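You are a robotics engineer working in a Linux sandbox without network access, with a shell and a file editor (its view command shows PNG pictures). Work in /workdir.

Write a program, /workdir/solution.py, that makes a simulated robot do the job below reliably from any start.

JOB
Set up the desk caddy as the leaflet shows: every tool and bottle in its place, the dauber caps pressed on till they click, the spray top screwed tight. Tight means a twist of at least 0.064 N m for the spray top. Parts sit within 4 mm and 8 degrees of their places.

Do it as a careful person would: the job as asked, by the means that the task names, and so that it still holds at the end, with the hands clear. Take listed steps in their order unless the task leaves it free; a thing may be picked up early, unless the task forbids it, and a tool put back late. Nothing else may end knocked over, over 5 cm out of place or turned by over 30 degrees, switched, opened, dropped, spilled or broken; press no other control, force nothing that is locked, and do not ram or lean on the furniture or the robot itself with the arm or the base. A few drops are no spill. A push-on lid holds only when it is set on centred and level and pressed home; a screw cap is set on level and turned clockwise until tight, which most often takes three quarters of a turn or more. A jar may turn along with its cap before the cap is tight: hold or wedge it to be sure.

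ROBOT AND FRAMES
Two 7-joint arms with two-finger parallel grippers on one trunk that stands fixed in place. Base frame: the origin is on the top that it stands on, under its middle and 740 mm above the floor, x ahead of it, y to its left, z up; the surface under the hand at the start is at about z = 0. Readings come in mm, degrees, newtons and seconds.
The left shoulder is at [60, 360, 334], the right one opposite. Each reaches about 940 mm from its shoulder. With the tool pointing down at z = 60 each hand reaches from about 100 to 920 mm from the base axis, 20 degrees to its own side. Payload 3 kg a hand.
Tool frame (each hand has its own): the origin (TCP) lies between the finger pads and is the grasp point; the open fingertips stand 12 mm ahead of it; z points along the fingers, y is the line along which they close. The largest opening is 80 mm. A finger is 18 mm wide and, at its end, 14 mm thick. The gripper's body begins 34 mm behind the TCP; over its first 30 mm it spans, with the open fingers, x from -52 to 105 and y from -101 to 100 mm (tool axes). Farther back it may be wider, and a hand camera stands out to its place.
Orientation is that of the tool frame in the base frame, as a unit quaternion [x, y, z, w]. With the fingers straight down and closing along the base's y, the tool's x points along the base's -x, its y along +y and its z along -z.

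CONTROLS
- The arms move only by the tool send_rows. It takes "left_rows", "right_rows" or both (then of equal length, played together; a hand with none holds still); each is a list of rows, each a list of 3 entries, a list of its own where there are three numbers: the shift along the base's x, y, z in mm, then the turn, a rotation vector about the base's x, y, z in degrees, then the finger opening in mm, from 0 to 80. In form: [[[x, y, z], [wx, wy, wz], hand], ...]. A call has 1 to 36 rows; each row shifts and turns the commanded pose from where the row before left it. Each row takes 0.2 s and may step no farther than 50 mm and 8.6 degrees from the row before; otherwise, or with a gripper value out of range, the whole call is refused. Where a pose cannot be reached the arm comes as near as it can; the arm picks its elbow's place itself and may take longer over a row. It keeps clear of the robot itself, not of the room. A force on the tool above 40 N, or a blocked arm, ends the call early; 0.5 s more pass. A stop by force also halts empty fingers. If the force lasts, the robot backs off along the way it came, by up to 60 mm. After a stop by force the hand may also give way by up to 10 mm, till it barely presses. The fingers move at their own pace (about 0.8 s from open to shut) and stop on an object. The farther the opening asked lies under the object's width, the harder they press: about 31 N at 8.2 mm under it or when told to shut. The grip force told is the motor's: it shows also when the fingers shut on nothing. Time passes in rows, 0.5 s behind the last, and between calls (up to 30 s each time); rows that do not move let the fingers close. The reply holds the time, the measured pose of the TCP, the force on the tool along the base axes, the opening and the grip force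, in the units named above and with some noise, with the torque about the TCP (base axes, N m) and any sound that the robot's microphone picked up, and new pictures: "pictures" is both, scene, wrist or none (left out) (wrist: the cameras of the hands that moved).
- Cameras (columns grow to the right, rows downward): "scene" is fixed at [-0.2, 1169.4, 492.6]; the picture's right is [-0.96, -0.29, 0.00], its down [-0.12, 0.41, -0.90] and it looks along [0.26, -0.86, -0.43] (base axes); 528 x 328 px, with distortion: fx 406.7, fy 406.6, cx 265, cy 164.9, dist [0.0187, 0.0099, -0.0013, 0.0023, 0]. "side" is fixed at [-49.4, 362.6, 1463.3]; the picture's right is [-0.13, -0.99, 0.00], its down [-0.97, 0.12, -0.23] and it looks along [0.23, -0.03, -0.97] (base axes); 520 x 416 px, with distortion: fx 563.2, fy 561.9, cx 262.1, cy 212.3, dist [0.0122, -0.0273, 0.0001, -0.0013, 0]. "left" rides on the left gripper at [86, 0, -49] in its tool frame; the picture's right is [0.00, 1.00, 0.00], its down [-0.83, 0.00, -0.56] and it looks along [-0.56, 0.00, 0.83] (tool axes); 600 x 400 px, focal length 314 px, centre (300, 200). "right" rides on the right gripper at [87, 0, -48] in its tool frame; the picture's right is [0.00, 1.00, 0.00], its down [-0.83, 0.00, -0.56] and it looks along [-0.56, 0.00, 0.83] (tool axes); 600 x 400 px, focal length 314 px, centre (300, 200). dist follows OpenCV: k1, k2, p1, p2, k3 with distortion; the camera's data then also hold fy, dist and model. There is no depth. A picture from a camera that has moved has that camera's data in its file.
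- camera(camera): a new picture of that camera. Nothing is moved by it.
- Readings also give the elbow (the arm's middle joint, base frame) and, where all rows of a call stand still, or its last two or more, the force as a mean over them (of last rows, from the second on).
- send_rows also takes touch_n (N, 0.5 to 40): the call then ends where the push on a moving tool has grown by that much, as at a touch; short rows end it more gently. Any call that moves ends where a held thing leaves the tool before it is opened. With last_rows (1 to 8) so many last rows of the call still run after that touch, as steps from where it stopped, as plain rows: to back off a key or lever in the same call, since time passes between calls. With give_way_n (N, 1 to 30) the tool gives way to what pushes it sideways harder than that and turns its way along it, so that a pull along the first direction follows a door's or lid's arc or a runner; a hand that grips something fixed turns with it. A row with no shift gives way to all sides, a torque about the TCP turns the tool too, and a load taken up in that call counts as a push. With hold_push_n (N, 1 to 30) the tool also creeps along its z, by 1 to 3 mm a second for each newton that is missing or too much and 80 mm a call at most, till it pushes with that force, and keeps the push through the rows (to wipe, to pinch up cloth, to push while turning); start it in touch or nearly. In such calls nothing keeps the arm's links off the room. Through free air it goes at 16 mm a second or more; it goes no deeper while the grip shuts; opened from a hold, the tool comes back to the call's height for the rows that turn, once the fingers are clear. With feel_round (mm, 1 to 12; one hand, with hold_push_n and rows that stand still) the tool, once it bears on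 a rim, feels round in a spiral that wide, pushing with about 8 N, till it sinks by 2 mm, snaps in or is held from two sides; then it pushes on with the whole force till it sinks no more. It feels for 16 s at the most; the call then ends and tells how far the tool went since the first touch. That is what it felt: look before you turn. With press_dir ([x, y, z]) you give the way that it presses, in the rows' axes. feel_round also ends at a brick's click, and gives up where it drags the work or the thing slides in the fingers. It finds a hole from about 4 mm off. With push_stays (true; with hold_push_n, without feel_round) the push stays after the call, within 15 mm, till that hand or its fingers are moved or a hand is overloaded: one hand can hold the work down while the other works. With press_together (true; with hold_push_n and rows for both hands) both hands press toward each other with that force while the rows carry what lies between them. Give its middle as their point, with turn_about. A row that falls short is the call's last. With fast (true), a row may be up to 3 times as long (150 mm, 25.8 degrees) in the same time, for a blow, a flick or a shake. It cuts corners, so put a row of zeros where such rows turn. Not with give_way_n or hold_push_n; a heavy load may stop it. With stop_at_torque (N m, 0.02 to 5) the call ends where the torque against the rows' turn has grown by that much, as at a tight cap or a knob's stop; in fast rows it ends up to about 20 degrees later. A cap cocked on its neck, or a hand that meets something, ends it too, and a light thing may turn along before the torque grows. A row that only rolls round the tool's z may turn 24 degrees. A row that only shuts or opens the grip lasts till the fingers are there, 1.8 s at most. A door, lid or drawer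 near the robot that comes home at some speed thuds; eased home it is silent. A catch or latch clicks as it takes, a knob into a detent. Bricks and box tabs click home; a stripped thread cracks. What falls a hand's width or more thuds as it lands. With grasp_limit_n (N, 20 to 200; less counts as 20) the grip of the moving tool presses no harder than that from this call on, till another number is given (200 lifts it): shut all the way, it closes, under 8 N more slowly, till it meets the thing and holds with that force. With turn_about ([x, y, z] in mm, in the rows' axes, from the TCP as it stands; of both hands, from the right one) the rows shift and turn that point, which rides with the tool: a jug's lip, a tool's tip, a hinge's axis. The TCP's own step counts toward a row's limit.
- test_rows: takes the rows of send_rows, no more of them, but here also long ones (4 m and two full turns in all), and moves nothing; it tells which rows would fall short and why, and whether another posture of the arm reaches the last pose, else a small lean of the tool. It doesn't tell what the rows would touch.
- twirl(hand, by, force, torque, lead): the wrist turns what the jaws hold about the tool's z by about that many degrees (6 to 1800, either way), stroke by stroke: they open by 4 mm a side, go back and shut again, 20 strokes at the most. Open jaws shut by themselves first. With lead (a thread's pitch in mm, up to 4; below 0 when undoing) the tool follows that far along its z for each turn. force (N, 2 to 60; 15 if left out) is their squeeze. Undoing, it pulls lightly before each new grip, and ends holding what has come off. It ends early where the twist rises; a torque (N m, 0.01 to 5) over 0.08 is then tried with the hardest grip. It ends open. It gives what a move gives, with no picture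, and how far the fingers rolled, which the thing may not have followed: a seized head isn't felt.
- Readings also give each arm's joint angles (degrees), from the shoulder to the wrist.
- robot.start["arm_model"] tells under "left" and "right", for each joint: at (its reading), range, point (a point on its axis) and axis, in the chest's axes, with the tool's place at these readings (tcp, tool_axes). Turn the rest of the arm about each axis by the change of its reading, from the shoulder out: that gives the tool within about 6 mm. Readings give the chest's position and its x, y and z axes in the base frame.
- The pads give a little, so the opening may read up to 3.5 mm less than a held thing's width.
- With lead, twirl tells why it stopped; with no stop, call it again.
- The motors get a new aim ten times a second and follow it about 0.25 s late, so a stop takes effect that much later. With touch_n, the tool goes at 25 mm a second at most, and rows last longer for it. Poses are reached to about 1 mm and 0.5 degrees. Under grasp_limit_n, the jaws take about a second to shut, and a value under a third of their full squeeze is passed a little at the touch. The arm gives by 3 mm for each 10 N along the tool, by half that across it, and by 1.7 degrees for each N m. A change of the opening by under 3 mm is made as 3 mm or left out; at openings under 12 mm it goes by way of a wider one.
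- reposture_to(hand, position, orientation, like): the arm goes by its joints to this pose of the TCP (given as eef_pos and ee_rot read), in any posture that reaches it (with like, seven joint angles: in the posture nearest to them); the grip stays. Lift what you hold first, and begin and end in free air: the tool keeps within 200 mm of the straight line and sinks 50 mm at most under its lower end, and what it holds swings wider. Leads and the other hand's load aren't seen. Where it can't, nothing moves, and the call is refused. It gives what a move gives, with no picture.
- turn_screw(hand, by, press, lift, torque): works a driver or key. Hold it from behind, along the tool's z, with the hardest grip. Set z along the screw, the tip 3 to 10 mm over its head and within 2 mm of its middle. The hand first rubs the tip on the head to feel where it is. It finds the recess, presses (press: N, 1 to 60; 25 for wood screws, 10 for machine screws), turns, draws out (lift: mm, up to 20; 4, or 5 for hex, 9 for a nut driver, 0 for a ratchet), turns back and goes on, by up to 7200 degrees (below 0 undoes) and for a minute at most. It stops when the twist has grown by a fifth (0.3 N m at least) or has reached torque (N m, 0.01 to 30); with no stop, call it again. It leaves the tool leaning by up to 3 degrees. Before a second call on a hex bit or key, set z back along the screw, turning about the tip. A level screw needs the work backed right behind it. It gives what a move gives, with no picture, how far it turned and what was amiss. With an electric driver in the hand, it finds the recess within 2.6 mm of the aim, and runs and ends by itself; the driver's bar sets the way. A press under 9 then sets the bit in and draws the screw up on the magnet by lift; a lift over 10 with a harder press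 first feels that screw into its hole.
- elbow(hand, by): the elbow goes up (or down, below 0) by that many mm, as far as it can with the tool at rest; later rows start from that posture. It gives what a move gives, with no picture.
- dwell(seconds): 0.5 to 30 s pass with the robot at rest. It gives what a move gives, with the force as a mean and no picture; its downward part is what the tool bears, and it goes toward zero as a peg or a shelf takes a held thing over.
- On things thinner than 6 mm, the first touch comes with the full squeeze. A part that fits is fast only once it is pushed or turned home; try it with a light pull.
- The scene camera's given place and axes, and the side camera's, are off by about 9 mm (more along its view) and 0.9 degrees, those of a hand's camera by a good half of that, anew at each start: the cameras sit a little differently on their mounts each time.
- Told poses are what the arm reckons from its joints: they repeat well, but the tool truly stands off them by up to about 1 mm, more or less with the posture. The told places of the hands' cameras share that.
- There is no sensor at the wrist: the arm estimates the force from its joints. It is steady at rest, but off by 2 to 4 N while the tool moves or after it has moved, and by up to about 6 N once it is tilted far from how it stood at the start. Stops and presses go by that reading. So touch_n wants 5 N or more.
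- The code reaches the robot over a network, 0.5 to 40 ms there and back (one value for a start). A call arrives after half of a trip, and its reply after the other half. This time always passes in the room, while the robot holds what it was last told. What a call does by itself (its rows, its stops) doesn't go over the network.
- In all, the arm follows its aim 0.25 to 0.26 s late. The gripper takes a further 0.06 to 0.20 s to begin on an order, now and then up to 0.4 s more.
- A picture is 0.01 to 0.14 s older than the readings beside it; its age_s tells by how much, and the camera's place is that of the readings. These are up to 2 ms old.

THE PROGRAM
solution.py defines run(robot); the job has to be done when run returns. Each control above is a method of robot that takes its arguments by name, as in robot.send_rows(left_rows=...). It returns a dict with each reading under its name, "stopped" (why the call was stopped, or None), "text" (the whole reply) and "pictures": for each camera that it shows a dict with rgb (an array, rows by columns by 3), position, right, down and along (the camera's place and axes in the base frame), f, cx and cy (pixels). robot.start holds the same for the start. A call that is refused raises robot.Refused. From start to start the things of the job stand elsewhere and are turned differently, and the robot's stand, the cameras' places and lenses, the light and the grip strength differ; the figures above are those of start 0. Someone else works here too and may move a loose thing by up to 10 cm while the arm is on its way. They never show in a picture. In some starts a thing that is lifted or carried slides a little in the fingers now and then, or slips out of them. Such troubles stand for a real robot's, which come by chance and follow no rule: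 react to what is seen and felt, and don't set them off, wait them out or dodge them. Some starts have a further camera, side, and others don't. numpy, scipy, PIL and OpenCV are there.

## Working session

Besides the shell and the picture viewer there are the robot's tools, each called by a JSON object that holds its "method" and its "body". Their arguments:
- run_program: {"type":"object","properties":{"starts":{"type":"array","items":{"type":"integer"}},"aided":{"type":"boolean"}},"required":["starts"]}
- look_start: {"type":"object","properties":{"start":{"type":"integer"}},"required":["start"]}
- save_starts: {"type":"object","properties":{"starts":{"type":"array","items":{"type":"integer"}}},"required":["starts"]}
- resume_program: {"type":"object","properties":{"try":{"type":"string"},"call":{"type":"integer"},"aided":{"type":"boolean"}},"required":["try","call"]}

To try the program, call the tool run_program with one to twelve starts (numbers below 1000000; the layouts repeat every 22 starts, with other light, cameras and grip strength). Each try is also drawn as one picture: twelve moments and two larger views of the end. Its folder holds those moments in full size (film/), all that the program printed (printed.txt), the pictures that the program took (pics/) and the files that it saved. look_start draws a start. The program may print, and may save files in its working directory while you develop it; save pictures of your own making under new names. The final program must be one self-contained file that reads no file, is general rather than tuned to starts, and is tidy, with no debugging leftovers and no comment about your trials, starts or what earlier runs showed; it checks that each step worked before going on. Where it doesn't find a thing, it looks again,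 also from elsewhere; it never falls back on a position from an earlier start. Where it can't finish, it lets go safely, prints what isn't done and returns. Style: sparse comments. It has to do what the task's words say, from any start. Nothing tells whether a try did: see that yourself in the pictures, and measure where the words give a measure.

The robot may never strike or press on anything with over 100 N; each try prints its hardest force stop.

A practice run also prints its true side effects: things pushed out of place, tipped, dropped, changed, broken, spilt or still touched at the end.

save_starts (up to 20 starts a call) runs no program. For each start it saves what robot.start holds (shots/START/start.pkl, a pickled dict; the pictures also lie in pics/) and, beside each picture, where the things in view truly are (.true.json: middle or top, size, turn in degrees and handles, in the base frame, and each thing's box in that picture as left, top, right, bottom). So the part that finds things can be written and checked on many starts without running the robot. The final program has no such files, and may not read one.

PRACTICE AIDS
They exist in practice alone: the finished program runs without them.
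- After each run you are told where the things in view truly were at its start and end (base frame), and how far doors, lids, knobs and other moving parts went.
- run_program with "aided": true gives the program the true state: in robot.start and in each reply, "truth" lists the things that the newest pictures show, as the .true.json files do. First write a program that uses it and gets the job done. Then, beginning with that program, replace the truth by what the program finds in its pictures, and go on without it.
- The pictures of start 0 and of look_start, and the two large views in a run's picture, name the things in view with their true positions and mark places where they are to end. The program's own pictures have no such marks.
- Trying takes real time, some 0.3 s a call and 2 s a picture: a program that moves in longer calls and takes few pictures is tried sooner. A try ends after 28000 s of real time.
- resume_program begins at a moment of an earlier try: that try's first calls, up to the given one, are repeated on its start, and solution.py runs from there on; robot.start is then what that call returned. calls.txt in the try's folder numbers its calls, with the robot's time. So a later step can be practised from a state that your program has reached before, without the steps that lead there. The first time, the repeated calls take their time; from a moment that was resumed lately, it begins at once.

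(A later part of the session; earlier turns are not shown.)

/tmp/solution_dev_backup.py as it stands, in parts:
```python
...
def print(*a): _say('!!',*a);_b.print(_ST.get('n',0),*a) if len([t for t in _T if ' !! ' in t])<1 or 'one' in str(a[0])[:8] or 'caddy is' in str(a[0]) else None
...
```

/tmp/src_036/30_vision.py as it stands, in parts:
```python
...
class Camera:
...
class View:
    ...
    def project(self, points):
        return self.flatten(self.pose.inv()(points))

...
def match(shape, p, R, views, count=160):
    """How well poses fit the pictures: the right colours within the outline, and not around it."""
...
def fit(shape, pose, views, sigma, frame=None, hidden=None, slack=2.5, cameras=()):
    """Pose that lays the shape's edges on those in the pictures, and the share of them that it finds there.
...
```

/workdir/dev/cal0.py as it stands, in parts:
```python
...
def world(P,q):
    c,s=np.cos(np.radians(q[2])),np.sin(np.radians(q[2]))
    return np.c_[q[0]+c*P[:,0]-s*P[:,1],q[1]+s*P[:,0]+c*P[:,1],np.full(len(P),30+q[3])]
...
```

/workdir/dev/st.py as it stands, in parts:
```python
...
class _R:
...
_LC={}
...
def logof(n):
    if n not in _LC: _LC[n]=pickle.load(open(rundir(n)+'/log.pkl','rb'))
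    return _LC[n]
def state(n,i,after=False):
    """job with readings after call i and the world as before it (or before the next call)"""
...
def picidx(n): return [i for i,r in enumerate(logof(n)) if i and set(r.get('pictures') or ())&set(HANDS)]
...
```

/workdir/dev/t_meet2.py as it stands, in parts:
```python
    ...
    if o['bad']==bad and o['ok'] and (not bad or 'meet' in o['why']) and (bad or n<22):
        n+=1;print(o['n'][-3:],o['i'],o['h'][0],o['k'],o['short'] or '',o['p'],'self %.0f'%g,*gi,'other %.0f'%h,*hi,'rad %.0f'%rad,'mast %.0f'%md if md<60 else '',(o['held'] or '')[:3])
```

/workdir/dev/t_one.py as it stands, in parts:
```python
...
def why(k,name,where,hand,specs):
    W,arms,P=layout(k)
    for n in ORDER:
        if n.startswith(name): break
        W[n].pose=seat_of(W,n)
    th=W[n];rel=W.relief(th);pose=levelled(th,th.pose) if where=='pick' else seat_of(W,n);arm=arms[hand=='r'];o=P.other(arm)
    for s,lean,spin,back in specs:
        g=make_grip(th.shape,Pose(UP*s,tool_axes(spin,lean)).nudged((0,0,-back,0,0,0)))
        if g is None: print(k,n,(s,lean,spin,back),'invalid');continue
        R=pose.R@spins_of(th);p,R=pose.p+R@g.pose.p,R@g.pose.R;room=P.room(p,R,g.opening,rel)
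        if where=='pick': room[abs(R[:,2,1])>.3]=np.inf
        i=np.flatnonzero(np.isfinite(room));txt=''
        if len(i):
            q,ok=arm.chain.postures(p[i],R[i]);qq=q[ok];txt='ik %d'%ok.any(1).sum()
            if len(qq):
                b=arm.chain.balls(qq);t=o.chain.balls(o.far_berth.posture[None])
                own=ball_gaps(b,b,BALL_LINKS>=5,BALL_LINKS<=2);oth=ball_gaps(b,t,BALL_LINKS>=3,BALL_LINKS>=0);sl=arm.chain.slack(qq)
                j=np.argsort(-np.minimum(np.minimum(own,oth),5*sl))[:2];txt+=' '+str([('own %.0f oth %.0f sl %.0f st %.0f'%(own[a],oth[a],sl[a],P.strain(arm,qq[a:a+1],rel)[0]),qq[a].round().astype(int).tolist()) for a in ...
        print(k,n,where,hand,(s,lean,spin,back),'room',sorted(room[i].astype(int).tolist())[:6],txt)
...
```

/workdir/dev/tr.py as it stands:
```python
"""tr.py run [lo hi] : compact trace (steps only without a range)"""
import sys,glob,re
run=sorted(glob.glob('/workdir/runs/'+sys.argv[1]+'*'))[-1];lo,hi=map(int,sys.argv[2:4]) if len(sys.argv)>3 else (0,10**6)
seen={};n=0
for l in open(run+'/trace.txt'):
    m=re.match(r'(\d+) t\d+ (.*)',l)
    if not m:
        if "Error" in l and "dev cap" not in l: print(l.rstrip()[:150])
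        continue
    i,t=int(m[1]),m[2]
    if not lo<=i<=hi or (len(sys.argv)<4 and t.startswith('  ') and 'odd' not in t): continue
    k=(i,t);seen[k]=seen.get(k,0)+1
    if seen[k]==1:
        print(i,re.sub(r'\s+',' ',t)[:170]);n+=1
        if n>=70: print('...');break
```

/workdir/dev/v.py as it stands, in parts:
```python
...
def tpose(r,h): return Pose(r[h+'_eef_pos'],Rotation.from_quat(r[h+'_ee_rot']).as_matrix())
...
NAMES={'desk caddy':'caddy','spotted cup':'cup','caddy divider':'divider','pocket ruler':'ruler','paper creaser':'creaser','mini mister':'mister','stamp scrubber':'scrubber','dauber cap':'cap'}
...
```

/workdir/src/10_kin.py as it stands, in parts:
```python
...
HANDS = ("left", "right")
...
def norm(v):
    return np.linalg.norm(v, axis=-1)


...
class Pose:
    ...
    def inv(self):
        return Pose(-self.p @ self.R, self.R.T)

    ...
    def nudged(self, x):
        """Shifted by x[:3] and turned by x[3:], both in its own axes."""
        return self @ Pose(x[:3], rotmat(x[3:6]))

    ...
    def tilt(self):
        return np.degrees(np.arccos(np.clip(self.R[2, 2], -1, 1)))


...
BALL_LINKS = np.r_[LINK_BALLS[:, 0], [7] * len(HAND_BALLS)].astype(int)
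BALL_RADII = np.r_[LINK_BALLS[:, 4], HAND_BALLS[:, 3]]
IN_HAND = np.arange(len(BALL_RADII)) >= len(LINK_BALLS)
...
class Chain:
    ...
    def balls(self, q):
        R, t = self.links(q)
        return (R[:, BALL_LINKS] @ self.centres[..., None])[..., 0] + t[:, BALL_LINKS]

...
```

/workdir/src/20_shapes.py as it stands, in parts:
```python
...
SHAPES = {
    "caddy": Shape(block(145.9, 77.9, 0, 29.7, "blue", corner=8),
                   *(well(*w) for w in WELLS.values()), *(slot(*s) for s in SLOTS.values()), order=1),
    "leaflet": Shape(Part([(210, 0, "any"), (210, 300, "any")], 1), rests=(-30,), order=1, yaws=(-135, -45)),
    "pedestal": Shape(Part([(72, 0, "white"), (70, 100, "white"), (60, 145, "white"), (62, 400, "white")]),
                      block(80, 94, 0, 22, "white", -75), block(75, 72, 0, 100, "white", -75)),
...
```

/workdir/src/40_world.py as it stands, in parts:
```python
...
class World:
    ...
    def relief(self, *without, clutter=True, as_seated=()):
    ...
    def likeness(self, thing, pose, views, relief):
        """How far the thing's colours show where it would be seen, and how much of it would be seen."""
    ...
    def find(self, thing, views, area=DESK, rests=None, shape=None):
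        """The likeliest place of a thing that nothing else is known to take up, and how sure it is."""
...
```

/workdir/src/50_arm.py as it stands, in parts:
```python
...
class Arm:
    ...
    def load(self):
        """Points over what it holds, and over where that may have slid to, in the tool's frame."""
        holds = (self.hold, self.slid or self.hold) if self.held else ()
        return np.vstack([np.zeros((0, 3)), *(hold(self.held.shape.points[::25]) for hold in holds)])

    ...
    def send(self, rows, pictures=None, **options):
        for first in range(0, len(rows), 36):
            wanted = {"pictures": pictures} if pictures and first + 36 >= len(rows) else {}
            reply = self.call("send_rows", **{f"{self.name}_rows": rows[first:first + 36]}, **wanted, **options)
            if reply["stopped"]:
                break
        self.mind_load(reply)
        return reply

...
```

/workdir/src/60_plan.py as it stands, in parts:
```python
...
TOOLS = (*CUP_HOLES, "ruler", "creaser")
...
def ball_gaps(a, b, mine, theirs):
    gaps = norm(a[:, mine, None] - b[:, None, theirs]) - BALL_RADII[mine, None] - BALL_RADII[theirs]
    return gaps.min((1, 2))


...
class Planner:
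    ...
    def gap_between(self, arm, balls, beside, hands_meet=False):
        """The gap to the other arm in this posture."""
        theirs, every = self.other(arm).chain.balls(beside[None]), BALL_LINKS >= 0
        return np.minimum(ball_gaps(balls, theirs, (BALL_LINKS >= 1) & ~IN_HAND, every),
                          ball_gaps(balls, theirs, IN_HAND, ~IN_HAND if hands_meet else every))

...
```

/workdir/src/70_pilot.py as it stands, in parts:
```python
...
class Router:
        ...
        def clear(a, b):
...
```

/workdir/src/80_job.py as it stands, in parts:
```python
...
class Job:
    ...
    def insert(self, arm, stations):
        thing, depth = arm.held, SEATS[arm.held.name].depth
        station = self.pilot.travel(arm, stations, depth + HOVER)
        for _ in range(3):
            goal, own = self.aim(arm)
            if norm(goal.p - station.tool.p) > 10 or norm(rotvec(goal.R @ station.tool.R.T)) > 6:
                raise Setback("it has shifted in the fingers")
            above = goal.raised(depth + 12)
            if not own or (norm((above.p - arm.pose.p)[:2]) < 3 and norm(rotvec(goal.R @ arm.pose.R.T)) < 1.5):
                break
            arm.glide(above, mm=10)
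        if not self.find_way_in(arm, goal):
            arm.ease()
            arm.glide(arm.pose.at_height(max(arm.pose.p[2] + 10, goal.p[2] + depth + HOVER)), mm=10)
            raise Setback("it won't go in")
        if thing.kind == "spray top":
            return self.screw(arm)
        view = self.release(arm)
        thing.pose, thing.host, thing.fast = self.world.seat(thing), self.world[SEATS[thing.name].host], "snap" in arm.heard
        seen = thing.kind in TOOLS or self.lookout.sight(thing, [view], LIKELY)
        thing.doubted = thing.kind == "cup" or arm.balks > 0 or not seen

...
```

```bash
cd /workdir && sed -n '1,268p' src/20_shapes.py | grep -v '^\s*$' | sed -n '115,240p' | cut -c1-190; python dev/sv.py 3 1.0 038_start340:789:ruler,caddy 038_start340:809:ruler,caddy 038_start340:877:ruler,caddy
```

```text
        self.reach = norm(self.corners - self.centre).max()
        P, N, C, area = (np.concatenate(v) for v in zip(*(part.faces(1.6) for part in parts)))
        bare = ~self.holds(P + 0.3 * N) & self.holds(P - 0.3 * N, 0.2)
        self.points = P[bare]
        k = rng.choice(len(P), 400, p=area * bare / (area * bare).sum())
        self.skin = P[k], N[k], C[k]
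        self.colour = np.bincount(C[k], 1.05 + N[k, 2]).argmax()
        step = np.clip(self.reach / 40, 1.5, 5)
        edges = [np.concatenate(v) for v in zip(*(part.edges(step, rng) for part in parts))]
        P, _, n1, n2, c1, c2, bulging = edges
        out = unit(n1 + n2)
        bare = ~self.holds(P + 0.6 * out) & self.holds(P - 0.6 * out, 0.3)
        self.edges = [v[bare & ~np.isin(c1, RAGGED) & ~np.isin(c2, RAGGED)] for v in edges]
        halo = P + out * np.clip(self.reach / 15, 3, 8)
        share = bare * bulging * ~self.holds(halo, 2) * (0.3 + norm(n1 - n2))
        k = rng.choice(len(P), 400, p=share / share.sum())
        self.halo = halo[k], n1[k], n2[k], c1[k]
    def holds(self, points, margin=0.0):
        solid = np.any([part.holds(points, margin) for part in self.parts if not part.hollow], 0)
        return solid & ~np.any([part.holds(points, -margin) for part in self.parts if part.hollow], 0)
    def resting(self, tilt, floor=0.0):
        """Its pose at that tilt on a level floor, with its centre over the origin."""
        R = rx(tilt)
        return Pose((*-(R @ self.centre)[:2], floor - (self.corners @ R[2]).min()), R)
def dauber_shape(body):
    return Shape(Part([(15, 0, "glaze"), (17, 2, "glaze"), (17, 8, body), (17, 53.6, "glaze"), (17, 57, body),
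                       (17, 63, body), (13.2, 65, body), (13.2, 71.5, body), (12, 72, "slate"), (11.5, 74, "slate"),
                       (8.4, 78, "slate")]), rests=(0, 90))
def rod(start, end, radius, colour):
    along = np.subtract(end, start)
    return Part([(radius, 0, colour), (radius, norm(along), colour)], at=Pose(start, aligned(UP, unit(along))))
def well(x, y, radius):
    return hole(x, y, [(radius, FLOOR, "shade"), (radius, 29, "blue")])
def slot(x, y, half_x, half_y):
    return hole(x, y, [(half_x, FLOOR, "shade"), (half_x, 29, "blue")], depth=half_y)
# The leaflet's plan of the caddy: x runs towards the bottles, y to the back.
FLOOR = 6.0
WELLS = {"black dauber": (16, 42, 17.9), "teal dauber": (66, 42, 17.9), "pink dauber": (116, 42, 17.9),
         "spritz bottle": (16, -40, 17.9), "mister": (66, -40, 11.9), "scrubber": (116, -40, 16.4),
         "dome brush": (-108, -43, 20), "cup": (-91, 36, 30)}
SLOTS = {"divider": (-20, 0, 1.7, 55.4), "ruler": (-52, -60, 11.4, 1.8), "creaser": (-52, -24, 9.3, 2.8)}
CUP_HOLES = {"glue pen": (7.55, -13.05, 6.4), "detail brush": (-15.05, 0, 5.6), "mop brush": (7.55, 13.05, 7.1)}
HANDLE = Shape(*(rod(a, b, 3.6, "rose") for a, b in pairwise(
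    [(-28, 0, 67), (-43, 0, 67), (-49, 0, 61), (-49, 0, 44), (-43, 0, 38), (-28, 0, 37)])))
SHAPES = {
    "caddy": Shape(block(145.9, 77.9, 0, 29.7, "blue", corner=8),
                   *(well(*w) for w in WELLS.values()), *(slot(*s) for s in SLOTS.values()), order=1),
    "leaflet": Shape(Part([(210, 0, "any"), (210, 300, "any")], 1), rests=(-30,), order=1, yaws=(-135, -45)),
    "pedestal": Shape(Part([(72, 0, "white"), (70, 100, "white"), (60, 145, "white"), (62, 400, "white")]),
                      block(80, 94, 0, 22, "white", -75), block(75, 72, 0, 100, "white", -75)),
    "keep-out": Shape(Part([(95, 0, "any"), (95, 135, "any"), (78, 165, "any")])),
    "mast": Shape(Part([(50, 0, "black"), (50, 50, "black"), (40, 50, "black"), (40, 90, "black")]),
                  block(68, 27, 88, 107, "black", 3), rod((-20, 0, 100), (-190, 0, 800), 24, "black")),
    "holder": Shape(block(68.5, 19.5, 0, 20, "wood", corner=4), order=2),
    "rack": Shape(*(block(108, 5, 0, 14, "wood", y=y) for y in (-45, 45)),
                  *(block(5, 45, 0, 6, "wood", x=x) for x in (-93, 93)),
                  *(block(2, 6, 14, 20, "wood", x + dx, y) for x in (-88, 0, 90) for dx in (-12, 12) for y in (-45, 45)),
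                  order=2),
    "divider": Shape(Part([(54.8, 0, "card"), (54.8, 25, "card"), (69, 25, "card"), (72, 27, "card"), (72, 70, "card"),
                           (69, 77, "card"), (62, 80, "card")], 1.5, rim="ply"), rests=(0, 90), order=2),
    "black dauber": dauber_shape("black"),
    "teal dauber": dauber_shape("teal"),
    "pink dauber": dauber_shape("pink"),
    "cap": Shape(Part([(16, 0, "frost"), (16.1, 17.6, "white"), (14.2, 19, "white")]), rests=(0, 90)),
    "spritz bottle": Shape(Part([(14.8, 0, "navy"), (16.8, 2, "navy"), (16.8, 54, "navy"), (15.2, 60.8, "navy"),
                                 (7.2, 67, "navy"), (7.1, 78.7, "navy")]), rests=(0, 90)),
    "mister": Shape(Part([(9.3, 0, "glaze"), (11, 2, "glaze"), (11, 8, "lilac"), (11, 56, "glaze"), (11, 61, "lilac"),
                          (11, 79, "lilac"), (8.3, 82, "lilac")]), rests=(0, 90)),
    "scrubber": Shape(Part([(13.8, 0, "pale"), (15.6, 2, "pale"), (15.6, 43, "red"), (17, 52, "red"), (15, 59, "red"),
                            (8, 62, "red")]), rests=(0, 90)),
    "spray top": Shape(Part([(11.2, 0, "black"), (11.2, 14.6, "black"), (9.5, 16, "black"), (7.3, 16, "black"),
                             (6.7, 33, "black"), (5.5, 34, "black")]), rests=(105, 0)),
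    "dome brush": Shape(Part([(17.8, 0, "tan"), (18, 23, "mirror"), (22.3, 23, "mirror"), (26.1, 29, "mirror"),
                              (25.3, 40, "steel"), (22.8, 46, "steel"), (17, 52, "steel"), (9, 56, "steel"),
                              (2, 57, "steel")]), rests=(0, 72)),
    "cup": Shape(Part([(26, 0, "rose"), (28.5, 3, "rose"), (29.3, 7.5, "glaze"), (29.4, 26.7, "rose"),
                       (28.7, 70, "rose"), (27.5, 78.3, "rose")]),
                 hole(0, 0, [(25.7, 70, "white"), (25.8, 70, "rose"), (25.8, 78.2, "rose")]),
                 *(hole(x, y, [(r, 6, "bore"), (r, 70, "white")]) for x, y, r in CUP_HOLES.values()),
                 *HANDLE.parts, rests=(0, 90, -90), order=1),
    "glue pen": Shape(Part([(3, 0, "mint"), (5.6, 3, "mint"), (5.6, 86, "white"), (5.6, 120, "white"),
                            (4, 122, "white")]), rests=(90,)),
    "detail brush": Shape(Part([(3, 0, "denim"), (4.8, 3, "denim"), (4.6, 110, "chrome"), (3.5, 130, "hair"),
                                (1, 145, "hair")]), rests=(90,)),
    "mop brush": Shape(Part([(4, 0, "black"), (6, 3, "black"), (6, 112.7, "chrome"), (6.5, 130, "hair"), (11.5, 150, "hair"),
                             (8, 164, "hair")]), rests=(90,)),
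    "ruler": Shape(Part([(9, 0, "cream"), (11, 2, "cream"), (11, 148, "cream"), (9, 150, "cream")], 1.5),
                   rests=(90,), order=2),
    "creaser": Shape(Part([(7, 0, "ivory"), (9, 2, "ivory"), (9, 100, "ivory"), (6, 116, "ivory"), (1, 130, "ivory")], 2.5),
                     rests=(90,), order=2),
}
# How things lie on their stands before the job.
STANDS = {
    "rack": {name: Pose((x, -65, z), rx(-90)) for name, x, z in (
        ("mop brush", 91, 20), ("ruler", 46, 15.5), ("glue pen", 1, 19.6), ("creaser", -42, 16.5),
        ("detail brush", -87, 18.8))},
    "holder": {"divider": Pose((0, 0, 4))},
}
LOADED = {stand: Shape(*SHAPES[stand].parts, *(part.placed(pose) for name, pose in load.items()
                                               for part in SHAPES[name].parts), order=1, grain=6)
          for stand, load in STANDS.items()}
# Where everything belongs, in the leaflet's order, and how deep it goes in there.
Seat = namedtuple("Seat", "host place depth")
DAUBERS = ("black dauber", "teal dauber", "pink dauber")
CAPS = ("first cap", "second cap", "third cap")
CAP_OVER = Pose(UP * SHAPES["cap"].height, rx(180))
def in_caddy(*names):
    return {name: Seat("caddy", flat_pose(*{**WELLS, **SLOTS}[name][:2], FLOOR, 90 * (name == "divider")), 24)
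            for name in names}
SEATS = {
    **in_caddy("divider", *DAUBERS),
    **{cap: Seat(dauber, Pose((0, 0, 65.5)), 13) for cap, dauber in zip(CAPS, DAUBERS)},
    **in_caddy("spritz bottle", "mister", "scrubber"),
    "spray top": Seat("spritz bottle", Pose((0, 0, 73.5)), 6),
    **in_caddy("dome brush", "cup"),
    **{name: Seat("cup", Pose((x, y, 6)), 72) for name, (x, y, _) in CUP_HOLES.items()},
    **in_caddy("creaser", "ruler"),
}
```

View /workdir/view/a.png

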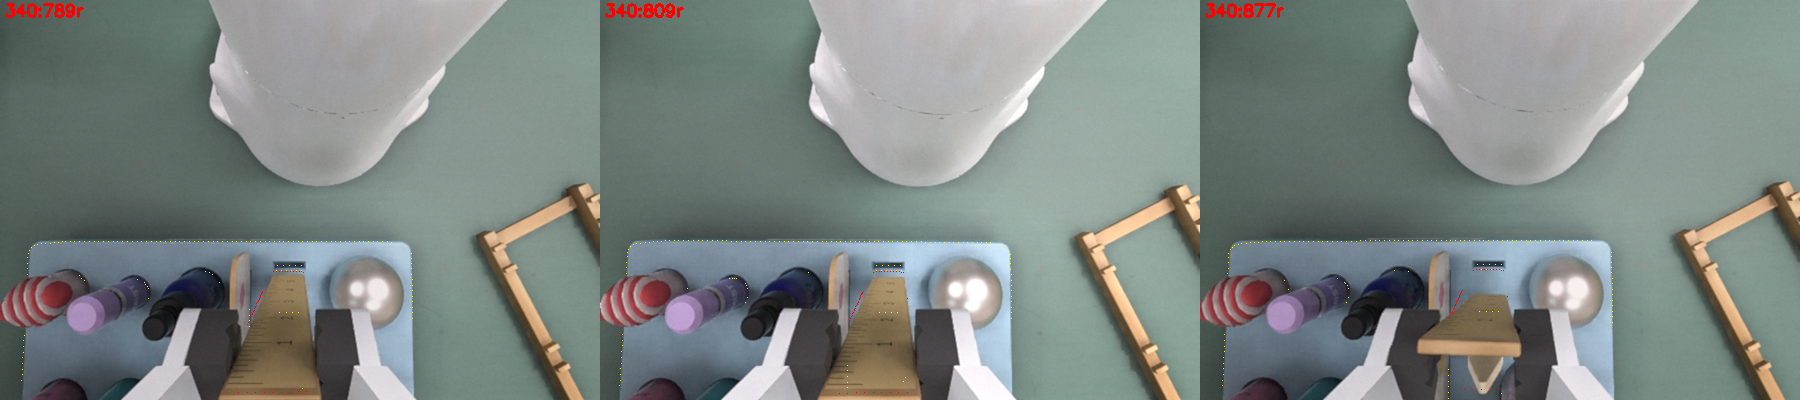

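```bash
cd /workdir; cat > dev/t_own2.py <<'E'
import sys,re; sys.path.insert(0,'/workdir/dev')
from st import *
import st
for run in sys.argv[1:]:
    L=logof(run);idx=picidx(run)
    for i in idx:
        w=L[i]['world'];pic=[h for h in HANDS if h in L[i]['pictures']][0]
        held=w['arms'][pic][2]
        if held not in TOOLS: continue
        j=state(run,i);a=j.arm;t=a.held;v=j.view
        tr=[x for x in L[i].get('truth') or [] if NAMES.get(x['name'],x['name'])==t.name]
        hold,level=a.taken;frame=a.pose@level;rel=j.world.relief(t,clutter=False)
        p0=a.pose@a.hold
        if p0.tilt()>15: continue
        def fitted(pose,sigma):
            pose,s=fit(t.shape,pose,[v],sigma,frame,rel.hides,3.0);return pose,s*j.world.likeness(t,pose,[v],rel)[0]
        c=[fitted(frame.nudged((0,0,0,0,k,0))@frame.inv()@p0,(0.5,0.3,1,0.7,1.5,0.3)) for k in np.arange(-12,13,3.)]
        p,s=max(c,key=lambda x:x[1])
        print(run[-3:],i,t.name,'s%.0f'%a.hold.inv().p[2],'tip',(frame.R.T@(p.p-p0.p)).round(1),'%.2f'%s,'plain %.2f'%c[4][1],tr and ((np.array(tr[0]['centre'])-p0(t.shape.centre))@frame.R).round(1),tr and tr[0]['tilt'])
    st._LC.clear()
E
OMP_NUM_THREADS=1 python dev/t_own2.py 038_start340
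```

```text
340 789 ruler s134 tip [ 1.8  1.3 -2. ] 0.63 plain 0.58 [ 1.6 -0.1 -0.5] 0
340 799 ruler s134 tip [ 4.2  1.2 -1.9] 0.66 plain 0.66 [ 2.2  0.6 -0.6] 1
340 809 ruler s134 tip [ 3.4  1.1 -2.3] 0.68 plain 0.68 [3.  0.5 0.1] 1
340 877 ruler s134 tip [15.1 -0.  -8.9] 0.24 plain 0.16 [ 3.8  0.9 -0.6] 10
```

```bash
cd /workdir && cat > dev/ins2.py <<'E'
"""ins2.py prefix.. : per kind, how insertions went"""
import sys,glob,re
from collections import defaultdict,Counter
S=defaultdict(Counter)
for pre in sys.argv[1:]:
  for run in sorted(glob.glob('/workdir/runs/'+pre+'*/trace.txt')):
    cur=None
    for l in list(open(run))+['0 t0 end']:
        m=re.match(r'(\d+) t\d+ (.*)',l)
        if not m: continue
        t=m[2]
        if not t.startswith('  '):
            if cur and cur[1]:
                bad="won't go in" in t
                S[cur[0]][('FAIL ' if bad else '')+('round' if 'p' in cur[1] else 'peck' if cur[1].count('f')>2 else 'direct')]+=1
            cur=None
            k=re.match(r'insert (.*?) (left|right) ',t)
            if k: cur=[re.sub('first |second |third |black |teal |pink ','',k[1]),'']
        elif cur and t.startswith('  feel'): cur[1]+='f'
        elif cur and t.startswith('  push'): cur[1]+='p'
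for k,v in S.items(): print(k,dict(v))
E
python dev/ins2.py 036 037 038; python dev/tr.py 038_start332 470 530
```

```text
divider {'direct': 12, 'round': 2}
dauber {'direct': 84, 'FAIL round': 4, 'round': 1}
cap {'direct': 12, 'round': 64, 'FAIL round': 16}
spritz bottle {'direct': 25, 'round': 4}
mister {'direct': 27, 'round': 1}
scrubber {'direct': 24, 'round': 2}
spray top {'direct': 21, 'peck': 1}
dome brush {'direct': 21, 'round': 1}
cup {'direct': 20, 'FAIL round': 1}
detail brush {'direct': 22}
mop brush {'direct': 11}
glue pen {'direct': 19}
creaser {'direct': 19, 'round': 1}
ruler {'direct': 13, 'round': 2, 'FAIL round': 4}
471  travel left [204. 754. 380.] c0.0 q[-69, -24, -1, 136, 0, 68, 0]
473  travel right [404. 122. 208.] c8.5 q[56, 15, -3, 119, 12, 43, -78]
474  sight cup [-0.8 0.5 0. ] 0.5 0.73
474  seek [342.9 220.8 6. ] y-89.9 t0
474 take glue pen left s90 b-60 y0 c9.9 at [366.1 514.1 19.6] y154.5 t90
480  travel right [ 204. -754. 380.] c0.0 q[-68, -24, -2, 136, -1, 68, 1]
485 refused reposture_to it found no way there; nothing moved
490 refused reposture_to it found no way there; nothing moved
493 refused reposture_to it found no way there; nothing moved
495 !! glue pen: the left hand met something
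496 seek rack
498 !! glue pen: the left hand met something
499 seek rack
501  travel left [404. 435. 176.] c6.4 q[54, 11, -59, 137, -6, 77, -19]
504  travel left [423. 580. 192.] c8.8 q[56, -49, -87, 139, -46, 69, -121]
505  sight rack [-0.3 0.4 0. ] -0.1 0.47
505  seek [338.7 455.8 0. ] y154.5 t0
505 take glue pen left s90 b-60 y0 c9.3 at [365.8 514.5 19.6] y154.5 t90
507  travel left [327. 433. 48.] c6.2 q[26, 7, -38, 167, -118, 22, -10]
508  sight glue pen [0.9 1.7 0. ] 0.0 0.68
510  feel False left [1. 0.5 0.2] F[-0. 0. 1.]
512  hold [0. 0. 0.] [0. 0. 0.] like 0.82 own w 10.2 
512 insert glue pen left s89 b-60 y-90 c1.0
514 !! glue pen: the left hand met something
514 seek rack
520  travel left [204. 754. 380.] c0.0 q[-68, -24, -2, 137, 0, 68, 0]
523  travel right [357. 427. 192.] c0.6 q[-99, -72, 132, 42, 82, 77, 90]
526  travel right [357. 334. 196.] c4.7 q[-86, -43, 140, 98, 113, 56, 60]
527  sight rack [ 0.6 -0.7 0. ] 0.4 0.50
527  seek [339.4 455. 0. ] y154.9 t0
527 insert glue pen left s89 b-60 y-90 c1.0
```

```bash
cd /workdir && cat > dev/cl.py <<'E'
"""cl.py run lo hi : the calls, with how they ended"""
import sys; sys.path.insert(0,'/workdir/dev')
from st import *
L=logof(sys.argv[1])
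for i in range(int(sys.argv[2]),int(sys.argv[3])+1):
    r=L[i];n,k=r['call']
    if n=='test_rows': continue
    h=k.get('hand') or ('left' if 'left_rows' in k else 'right')
    if 'refused' in r: print(i,n,'REFUSED',np.round(k['position']).tolist(),np.round(k['like']).astype(int).tolist());continue
    rows=k.get(h+'_rows');d=rows and np.sum([x[0] for x in rows],0).round().tolist()
    T=tpose(r,h)
    print(i,n[:4],h[0],d or np.round(k.get('position',0)).tolist(),len(rows or ()),'->',T.p.round().tolist(),'z',T.R[:,2].round(2).tolist(),'q',np.round(r[h+'_joint angles']).astype(int).tolist(),'w',r[h+'_width'],'F',np.round(r[h+'_contact_force']).astype(int).tolist(),(r['stopped'] or '')[:110])
E
python dev/cl.py 038_start332 481 516
```

```text
482 send l [0.0, 0.0, 25.0] 1 -> [203.0, 755.0, 406.0] z [0.0, 0.0, -1.0] q [-69, -25, -1, 133, -1, 72, 0] w 42.3 F [1, 0, 0] 
483 repo l [414.0, 556.0, 584.0] 0 -> [414.0, 556.0, 584.0] z [0.55, 0.13, -0.83] q [-38, -44, 3, 133, 16, 60, -1] w 42.3 F [-1, -1, 1] 
484 repo l [478.0, 533.0, 193.0] 0 -> [478.0, 532.0, 193.0] z [0.11, 0.31, -0.94] q [24, -8, -47, 151, -45, 29, -8] w 42.3 F [-1, 0, 2] 
485 reposture_to REFUSED [327.0, 433.0, 99.0] [94, 28, -103, 169, -109, -2, -14]
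486 repo l [465.0, 509.0, 153.0] 0 -> [464.0, 509.0, 153.0] z [0.1, 0.36, -0.93] q [25, -2, -45, 154, -54, 24, -9] w 42.3 F [-2, 0, 1] 
487 repo l [446.0, 489.0, 122.0] 0 -> [447.0, 489.0, 122.0] z [0.1, 0.39, -0.91] q [41, 2, -60, 156, -63, 20, -10] w 42.3 F [1, 0, 2] 
488 repo l [424.0, 471.0, 101.0] 0 -> [424.0, 472.0, 101.0] z [0.12, 0.42, -0.9] q [55, 8, -72, 159, -73, 15, -10] w 42.3 F [0, 2, 1] 
489 repo l [400.0, 458.0, 88.0] 0 -> [399.0, 458.0, 89.0] z [0.14, 0.44, -0.88] q [63, 11, -78, 161, -83, 13, -10] w 42.3 F [2, 0, 3] 
490 reposture_to REFUSED [375.0, 448.0, 85.0] [74, 18, -87, 164, -91, 7, -12]
492 send l [-24.0, -10.0, -4.0] 2 -> [376.0, 447.0, 84.0] z [0.17, 0.45, -0.88] q [50, 1, -66, 164, -95, 22, -14] w 22.2 F [1, 1, 2] 
493 reposture_to REFUSED [351.0, 440.0, 89.0] [84, 23, -95, 166, -100, 2, -13]
495 send l [-25.0, -8.0, 4.0] 2 -> [376.0, 448.0, 84.0] z [0.16, 0.45, -0.88] q [50, 2, -66, 164, -95, 22, -14] w 22.2 F [0, 1, 2] stopped in row 1 (left hand): the arm was blocked (arm near the robot's body); the commanded pose is now the m
496 send l [0.0, 0.0, 20.0] 2 -> [376.0, 448.0, 84.0] z [0.17, 0.45, -0.88] q [50, 2, -66, 164, -95, 22, -14] w 22.2 F [0, 1, 2] stopped in row 1 (left hand): the arm was blocked (arm near the robot's body); the commanded pose is now the m
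498 send l [-7.0, -1.0, 104.0] 16 -> [376.0, 448.0, 84.0] z [0.17, 0.45, -0.88] q [50, 2, -66, 164, -95, 22, -14] w 79.8 F [0, 1, 2] stopped in row 3 (left hand): the arm was blocked (arm near the robot's body); the commanded pose is now the m
499 send l [0.0, 0.0, 20.0] 2 -> [376.0, 448.0, 84.0] z [0.17, 0.45, -0.88] q [50, 2, -66, 164, -95, 22, -14] w 79.8 F [0, 1, 2] stopped in row 1 (left hand): the arm was blocked (arm near the robot's body); the commanded pose is now the m
501 send l [28.0, -12.0, 91.0] 16 -> [404.0, 435.0, 176.0] z [-0.65, 0.16, -0.74] q [54, 11, -59, 137, -6, 77, -19] w 79.8 F [1, 2, 0] 
502 send l [0, 0, 0] 2 -> [404.0, 435.0, 176.0] z [-0.65, 0.17, -0.74] q [54, 11, -59, 137, -6, 77, -19] w 79.8 F [1, 2, 0] 
504 send l [20.0, 144.0, 17.0] 28 -> [423.0, 580.0, 192.0] z [-0.12, -0.18, -0.98] q [56, -49, -87, 139, -46, 69, -121] w 79.8 F [1, 0, -1] 
505 send l [0, 0, 0] 2 -> [423.0, 580.0, 192.0] z [-0.12, -0.18, -0.98] q [56, -49, -87, 139, -46, 69, -121] w 79.8 F [1, 0, -1] 
507 send l [-96.0, -146.0, -144.0] 16 -> [327.0, 433.0, 48.0] z [0.22, 0.45, -0.86] q [26, 7, -38, 167, -118, 22, -10] w 21.6 F [-1, -1, 2] 
508 send l [0, 0, 0] 2 -> [326.0, 433.0, 48.0] z [0.22, 0.45, -0.87] q [26, 7, -38, 167, -118, 22, -10] w 21.6 F [-2, -1, 2] 
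510 send l [2.0, 2.0, -25.0] 7 -> [329.0, 435.0, 23.0] z [0.21, 0.45, -0.87] q [24, 16, -33, 162, -125, 21, 2] w 21.6 F [0, 0, 1] 
511 send l [0, 0, 0] 1 -> [329.0, 435.0, 23.0] z [0.21, 0.45, -0.87] q [24, 16, -33, 162, -125, 20, 3] w 10.2 F [1, 0, 0] 
512 send l [0.0, 0.0, 26.0] 5 -> [328.0, 435.0, 49.0] z [0.21, 0.45, -0.87] q [26, 7, -38, 166, -118, 22, -10] w 10.2 F [1, -1, -1] 
514 send l [0.0, 0.0, 25.0] 1 -> [328.0, 436.0, 58.0] z [0.21, 0.45, -0.87] q [20, 4, -34, 168, -115, 23, -16] w 10.2 F [-1, 1, 0] stopped in row 1 (left hand): the arm was blocked (arm near the robot's body); the commanded pose is now the m
516 send l [0.0, 0.0, 0.0] 1 -> [328.0, 436.0, 58.0] z [0.21, 0.45, -0.87] q [20, 4, -34, 168, -115, 23, -15] w 10.2 F [-1, 1, 0] 
```

```bash
cd /workdir && sed -n '/^LINK_BALLS/,/^class Chain/p' src/10_kin.py; cat > dev/t_block.py <<'E'
import sys; sys.path.insert(0,'/workdir/dev')
from st import *
import st
rows=[]
for d in sorted(glob.glob('/workdir/runs/03[4-9]*/log.pkl')+glob.glob('/workdir/runs/04*/log.pkl')):
    run=d.split('/')[-2];L=pickle.load(open(d,'rb'))
    r=_R() if 0 else st._R();r.start=L[0];j=Job(r);q={h:L[0][h+'_joint angles'] for h in HANDS}
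    for i,x in enumerate(L):
        for h in HANDS: q[h]=x.get(h+'_joint angles',q[h])
        if not i or 'refused' in x or x['call'][0] not in('send_rows','reposture_to'): continue
        k=x['call'][1];h=k.get('hand') or ('left' if 'left_rows' in k else 'right')
        s=x['stopped'] or ''
        rows.append((run,i,h,np.array(q[h]),np.array(q[HANDS[1-HANDS.index(h)]]),s if 'blocked' in s else ''))
    del L
pickle.dump(rows,open('/workdir/dev/post.pkl','wb'))
A={a.name:a for a in j.arms}
for run,i,h,q,qo,s in rows:
    if s:
        b=A[h].chain.balls(q[None])
        print(run,i,h,q.round().astype(int).tolist(),'own %.0f'%(ball_gaps(b,b,BALL_LINKS>=5,BALL_LINKS<=2)[0]-12),'other %.0f'%j.planner.gap_between(A[h],b,qo)[0],s[s.find('blocked')+8:][:40])
E
OMP_NUM_THREADS=1 python dev/t_block.py
```

```text
LINK_BALLS = np.array([
    (0, 0, 0, -304, 80), (0, -85, 0, -290, 85), (0, 0, 0, -260, 80), (0, 0, 0, -216, 77), (1, 0, 0, -140, 56),
    (1, 0, -35, -70, 54), (1, 0, -68, 0, 65), (2, 0, 68, 0, 65), (2, 0, 35, 70, 62), (2, 0, 0, 140, 60),
    (3, 0, 0, 215, 58), (3, 40, 30, 275, 56), (3, 82, 55, 316, 58), (4, 82, -55, 316, 58),
    (4, 35, -30, 365, 56), (4, 0, 0, 420, 58), (5, 0, 0, 475, 56), (5, 0, 50, 535, 42), (5, 0, 80, 590, 34),
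    (5, 0, 85, 645, 36), (5, 0, 78, 700, 52), (6, 0, 0, 700, 54), (6, -50, 0, 690, 48), (6, -88, 0, 680, 48),
    (7, -88, 0, 745, 46), (7, -88, 0, 780, 46)], float)
# centre in the tool's frame, radius
HAND_BALLS = np.array([(0, 0, -10, 28), (0, 70, -70, 40), (0, -70, -70, 40), (0, 25, -70, 40), (0, -25, -70, 40),
                       (90, 0, -66, 28), (50, 0, -80, 24), (-35, 0, -64, 24)], float)
BALL_LINKS = np.r_[LINK_BALLS[:, 0], [7] * len(HAND_BALLS)].astype(int)
BALL_RADII = np.r_[LINK_BALLS[:, 4], HAND_BALLS[:, 3]]
IN_HAND = np.arange(len(BALL_RADII)) >= len(LINK_BALLS)
# first guesses for a posture: the elbow's swivel and the forearm's roll
SEEDS = [(0, 0), (55, -70), (-55, 70), (55, 140), (-55, -140), (90, 0), (-90, 0), (90, -140), (-90, 140)]


def apart(a, b):
    """About how many mm the hand goes between two postures."""
    return norm((a - b) * (10, 10, 7, 7, 4, 4, 2))


class Chain:
034_start284 410 right [-50, -48, 115, 127, 63, 49, 102] own 170 other 81 (arm near the robot's body); the command
036_start296 875 left [-124, -6, 27, 160, 11, 94, 3] own 37 other -5 (arm near the other arm); the commanded 
037_start330 114 left [-99, -14, 6, 131, 5, 74, -75] own 162 other 19 (arm near the other arm); the commanded 
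038_start332 495 left [50, 2, -66, 164, -95, 22, -14] own 79 other 497 (arm near the robot's body); the command
038_start332 496 left [50, 2, -66, 164, -95, 22, -14] own 79 other 497 (arm near the robot's body); the command
038_start332 498 left [50, 2, -66, 164, -95, 22, -14] own 80 other 497 (arm near the robot's body); the command
038_start332 499 left [50, 2, -66, 164, -95, 22, -14] own 80 other 497 (arm near the robot's body); the command
038_start332 514 left [20, 4, -34, 168, -115, 23, -16] own 73 other 484 (arm near the robot's body); the command
038_start344 79 left [70, 17, -69, 164, -132, -24, -48] own 37 other 397 (arm near the robot's body); the command
038_start350 458 right [-51, -49, 116, 126, 64, 49, 83] own 172 other 81 (arm near the robot's body); the command
```

```bash
cd /workdir && cat > /tmp/b.py <<'E'
import sys; sys.path.insert(0,'/workdir/dev')
from st import *
import st
rows=pickle.load(open('/workdir/dev/post.pkl','rb'))
j=state('038_start332',495);A={a.name:a for a in j.arms}
B=np.zeros((len(rows),len(BALL_RADII),3));Q=np.array([r[3] for r in rows]);H=np.array([r[2] for r in rows])
for h in HANDS: B[H==h]=A[h].chain.balls(Q[H==h])
bad=np.array(["robot's body" in r[5] for r in rows])
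G=np.where(IN_HAND,8,BALL_LINKS)
mast=SHAPES['mast'].points[::40]
F={}
for a in range(9):
    for b in range(a+2,9):
        F[a,b]=ball_gaps(B,B,G==a,G==b)
    F[a,'mast']=np.concatenate([(norm(B[k:k+200,G==a,None]-mast)-BALL_RADII[G==a,None]).min((1,2)) for k in range(0,len(B),200)])
for k in np.flatnonzero(bad)[[0,1,5,6,7]]:
    o=sorted(((F[p][~bad]<F[p][k]).mean(),str(p),F[p][k],F[p][~bad].min()) for p in F)[:4]
    print(rows[k][:3],[(p,'%.0f'%g,'min %.0f'%m,'%.4f'%f) for f,p,g,m in o])
k=np.flatnonzero((Q[:,3]>160)&~bad);print(len(k),len(Q))
import collections
seen=set()
for i in k[np.argsort(-Q[k,3])]:
    if rows[i][0] not in seen: seen.add(rows[i][0]);print(rows[i][:3],Q[i].round().astype(int).tolist())
    if len(seen)>10: break
print(j.arms[0].chain.low,j.arms[0].chain.high)
E
OMP_NUM_THREADS=1 python /tmp/b.py
```

```text
('034_start284', 410, 'right') [("(0, 'mast')", '226', 'min 226', '0.0000'), ("(3, 'mast')", '24', 'min 11', '0.0023'), ("(4, 'mast')", '45', 'min 14', '0.0055'), ("(2, 'mast')", '210', 'min 173', '0.0085')]
('038_start332', 495, 'left') [('(1, 3)', '102', 'min 102', '0.0111'), ('(0, 2)', '84', 'min 80', '0.0124'), ('(2, 6)', '91', 'min 20', '0.0225'), ('(2, 7)', '151', 'min 33', '0.0303')]
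('038_start332', 514, 'left') [("(1, 'mast')", '227', 'min 227', '0.0011'), ('(2, 4)', '83', 'min 76', '0.0122'), ('(0, 2)', '84', 'min 80', '0.0124'), ('(0, 6)', '136', 'min 53', '0.0147')]
('038_start344', 79, 'left') [('(2, 7)', '69', 'min 33', '0.0026'), ('(2, 6)', '49', 'min 20', '0.0029'), ('(3, 7)', '242', 'min 222', '0.0037'), ('(3, 6)', '191', 'min 174', '0.0044')]
('038_start350', 458, 'right') [("(0, 'mast')", '226', 'min 226', '0.0000'), ("(3, 'mast')", '20', 'min 11', '0.0003'), ("(2, 'mast')", '208', 'min 173', '0.0061'), ("(4, 'mast')", '46', 'min 14', '0.0062')]
2021 26846
('036_start290', 794, 'left') [-74, -36, 64, 174, 56, 39, -188]
('037_start317', 518, 'left') [-90, 3, 89, 174, -26, 6, 55]
('038_start352', 696, 'right') [59, -35, -10, 173, -4, 2, -100]
('038_start353', 528, 'left') [-15, -14, 7, 172, 15, 28, 27]
('038_start350', 296, 'right') [34, -22, 5, 172, 70, 29, -118]
('034_start282', 370, 'left') [-21, 1, -37, 172, -153, 23, -185]
('036_start300', 306, 'left') [118, 0, 1, 172, -13, 38, -3]
('036_start297', 201, 'right') [77, 9, 11, 172, -34, 46, 3]
('037_start324', 330, 'right') [91, 5, -49, 172, 36, 6, -128]
('038_start324', 206, 'right') [77, 10, -13, 171, -68, -3, 27]
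('037_start329', 231, 'right') [140, 38, -106, 171, 66, 42, 20]
[-164.  -99. -164.    6. -164.  -33. -209.] [164.  99. 164. 174. 164. 179. 119.]
```

```bash
cd /workdir && cat >> /tmp/b.py <<'E'
print('---')
for lo in range(-165,165,15):
    k=(Q[:,4]>=lo)&(Q[:,4]<lo+15)&~bad
    if k.any(): print(lo,k.sum(),np.sort(Q[k,3])[::-1][:6].round().tolist())
for k in np.flatnonzero(bad)[[1,5,6]]: print({p:round(F[p][k]) for p in F if p[1]!='mast' and p[0]<=3 and p[1]>=5})
E
OMP_NUM_THREADS=1 python /tmp/b.py | sed -n '/---/,$p'
```

```text
---
-165 211 [172.0, 172.0, 172.0, 170.0, 170.0, 170.0]
-150 323 [168.0, 168.0, 168.0, 167.0, 167.0, 167.0]
-135 436 [167.0, 167.0, 167.0, 167.0, 167.0, 167.0]
-120 550 [171.0, 171.0, 168.0, 168.0, 167.0, 167.0]
-105 227 [166.0, 166.0, 166.0, 165.0, 165.0, 165.0]
-90 546 [169.0, 168.0, 168.0, 167.0, 166.0, 164.0]
-75 657 [171.0, 171.0, 171.0, 170.0, 169.0, 168.0]
-60 1087 [173.0, 172.0, 172.0, 172.0, 170.0, 168.0]
-45 1933 [172.0, 172.0, 172.0, 172.0, 172.0, 171.0]
-30 3511 [174.0, 174.0, 172.0, 172.0, 172.0, 172.0]
-15 6371 [173.0, 172.0, 172.0, 172.0, 171.0, 171.0]
0 4576 [172.0, 172.0, 171.0, 171.0, 171.0, 171.0]
15 2309 [172.0, 172.0, 171.0, 171.0, 171.0, 171.0]
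30 1127 [172.0, 171.0, 171.0, 171.0, 170.0, 170.0]
45 1079 [174.0, 174.0, 174.0, 173.0, 171.0, 171.0]
60 837 [172.0, 172.0, 171.0, 171.0, 171.0, 171.0]
75 479 [170.0, 170.0, 167.0, 166.0, 166.0, 166.0]
90 240 [166.0, 165.0, 164.0, 164.0, 160.0, 160.0]
105 100 [166.0, 165.0, 165.0, 165.0, 165.0, 165.0]
120 138 [170.0, 170.0, 170.0, 170.0, 170.0, 165.0]
135 78 [167.0, 167.0, 164.0, 163.0, 163.0, 163.0]
150 22 [162.0, 162.0, 162.0, 161.0, 161.0, 161.0]
{(0, 5): 270, (0, 6): 193, (0, 7): 183, (0, 8): 126, (1, 5): 206, (1, 6): 178, (1, 7): 189, (1, 8): 154, (2, 5): 92, (2, 6): 91, (2, 7): 151, (2, 8): 166, (3, 5): 74, (3, 6): 251, (3, 7): 327, (3, 8): 381}
{(0, 5): 229, (0, 6): 136, (0, 7): 124, (0, 8): 87, (1, 5): 179, (1, 6): 126, (1, 7): 132, (1, 8): 122, (2, 5): 85, (2, 6): 100, (2, 7): 147, (2, 8): 168, (3, 5): 74, (3, 6): 243, (3, 7): 310, (3, 8): 374}
{(0, 5): 227, (0, 6): 157, (0, 7): 96, (0, 8): 63, (1, 5): 206, (1, 6): 134, (1, 7): 99, (1, 8): 88, (2, 5): 90, (2, 6): 49, (2, 7): 69, (2, 8): 119, (3, 5): 74, (3, 6): 191, (3, 7): 242, (3, 8): 325}
```

```bash
cd /workdir && sed -n '/^class Chain/,$p' src/10_kin.py; cat > /tmp/c.py <<'E'
import sys; sys.path.insert(0,'/workdir/dev')
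from st import *
j=state('038_start332',495);a=j.arms[0]
for q5 in (-130,-95,0,95,130):
    q=np.array([[50, 2, -66, 164, q5, 22, -14.]]);b=a.chain.balls(q)[0]
    print(q5,[round(float((norm(b[k]-b[7:11])-BALL_RADII[7:11]-BALL_RADII[k]).min())) for k in range(16,24)])
E
python /tmp/c.py
```

```text
class Chain:
    """Kinematics of one arm; every method takes a batch of postures."""

    def __init__(self, model, chest):
        point, axis = np.array(model["point"], float), unit(np.array(model["axis"], float))
        tcp = np.array(model["tcp"], float)
        for j, angle in enumerate(model["at"]):
            R, c = turn(axis[j], -angle), point[j].copy()
            point[j:], axis[j:], tcp = (point[j:] - c) @ R.T + c, axis[j:] @ R.T, R @ (tcp - c) + c
        self.point, self.axis, self.tcp = point + chest, np.round(axis), tcp + chest
        self.low, self.high = np.array(model["range"], float).T
        self.shoulder = self.point[0]
        self.centres = np.vstack([LINK_BALLS[:, 1:4] + self.shoulder, HAND_BALLS[:, :3] + self.tcp])

    def links(self, q):
        R, t = [np.tile(np.eye(3), (len(q), 1, 1))], [np.zeros((len(q), 3))]
        for j in range(7):
            pivot = R[-1] @ self.point[j] + t[-1]
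            R.append(R[-1] @ turn(self.axis[j], q[:, j]))
            t.append(pivot - R[-1] @ self.point[j])
        return np.stack(R, 1), np.stack(t, 1)

    def tool(self, q):
        R, t = self.links(q)
        return R[:, 7] @ self.tcp + t[:, 7], R[:, 7]

    def balls(self, q):
        R, t = self.links(q)
        return (R[:, BALL_LINKS] @ self.centres[..., None])[..., 0] + t[:, BALL_LINKS]

    def solve(self, q, p, R, rounds):
        """Least-motion steps to the poses, as the robot's own controller makes them."""
        for _ in range(rounds):
            Rs, ts = self.links(q)
            tcp = Rs[:, 7] @ self.tcp + ts[:, 7]
            axes = np.einsum("nkij,kj->nki", Rs[:, :7], self.axis)
            pivots = np.einsum("nkij,kj->nki", Rs[:, :7], self.point) + ts[:, :7]
            J = np.concatenate([np.cross(axes, tcp[:, None] - pivots) / 1000, axes], 2)
            miss = np.c_[(p - tcp) / 1000, np.radians(rotvec(R @ Rs[:, 7].transpose(0, 2, 1)))]
            gain = np.linalg.solve(J.transpose(0, 2, 1) @ J + 2e-4 * np.eye(6), miss[..., None])
            step = np.degrees(J @ gain)[..., 0]
            q = np.clip(q + step / np.maximum(1, abs(step).max(1) / 20)[:, None], self.low, self.high)
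        tcp, axes = self.tool(q)
        return q, (norm(p - tcp) < 1.5) & (norm(rotvec(R @ axes.transpose(0, 2, 1))) < 0.7)

    def postures(self, p, R):
        """Several postures for each pose, shaped (poses, seeds, 7), and which of them reach it."""
        swivel, flip = np.tile(SEEDS, (len(p), 1)).T
        p, R, sense = np.repeat(p, len(SEEDS), 0), np.repeat(R, len(SEEDS), 0), self.axis[0, 2]
        wrist = p - 150 * R[:, :, 2] - self.shoulder
        bearing = np.degrees(np.arctan2(wrist[:, 1], wrist[:, 0]))
        far, flipped = np.clip((norm(wrist) - 300) / 500, 0, 1), flip != 0
        q = np.c_[sense * bearing - 0.8 * swivel, -15 + 70 * far + 25 * flipped, swivel, 160 - 100 * far - 8 * flipped,
                  flip, (35 + 35 * far) * ~flipped, 0 * far]
        roll = sense * twist(self.tool(q)[1].transpose(0, 2, 1) @ R)
        middle = (self.low[6] + self.high[6]) / 2
        q[:, 6] = middle + wrap(roll - middle)
        q, ok = self.solve(q, p, R, 16)
        return q.reshape(-1, len(SEEDS), 7), ok.reshape(-1, len(SEEDS))

    def hops(self, a, b):
        """The way by the joints from a to b, cut at (pose, posture) into pieces that keep near a straight line."""
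        q = np.linspace(a, b, 9)
        p, R = self.tool(q)
        if norm(p - np.linspace(p[0], p[-1], 9)).max() < 170 and p[:, 2].min() > p[[0, -1], 2].min() - 35:
            return [(Pose(p[-1], R[-1]), b)]
        return self.hops(a, q[4]) + self.hops(q[4], b)

    def slack(self, q):
        return np.minimum(q - self.low, self.high - q).min(-1)
-130 [91, 138, 165, 168, 157, 90, 82, 78]
-95 [91, 145, 173, 177, 165, 91, 109, 125]
0 [91, 98, 99, 99, 97, 91, 146, 184]
95 [91, 46, 18, 13, 28, 91, 96, 103]
130 [91, 63, 53, 51, 57, 91, 71, 58]
```

```bash
cd /workdir && cat > /tmp/c.py <<'E'
import sys; sys.path.insert(0,'/workdir/dev')
from st import *
j=state('038_start332',0+1);L=logof('038_start332');r=L[0];ims=[]
for name in ('scene','side'):
    if name not in r['pictures']: continue
    p=r['pictures'][name];v=View({**p,'rgb':cv2.imdecode(p['rgb'],1)},Camera())
    im=cv2.resize(v.rgb[...,::-1],None,fx=1.8,fy=1.8)
    for a in j.arms:
        b=a.chain.balls(np.array([r[a.name+'_joint angles']]))[0];uv,d=v.project(b)
        for k in range(13,24): cv2.circle(im,tuple(((uv[k]+.5)*1.8).astype(int).tolist()),int(BALL_RADII[k]*v.f/d[k]*1.8),(0,0,255) if a.name=='left' else (255,0,0),1)
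    ims.append(im[:590])
cv2.imwrite('/workdir/view/a.png',np.hstack(ims));print(len(ims),r['left_joint angles'])
E
python /tmp/c.py
```

```text
2 [-30.7, -25.5, 0.4, 147.0, 0.2, 58.5, -30.4]
```

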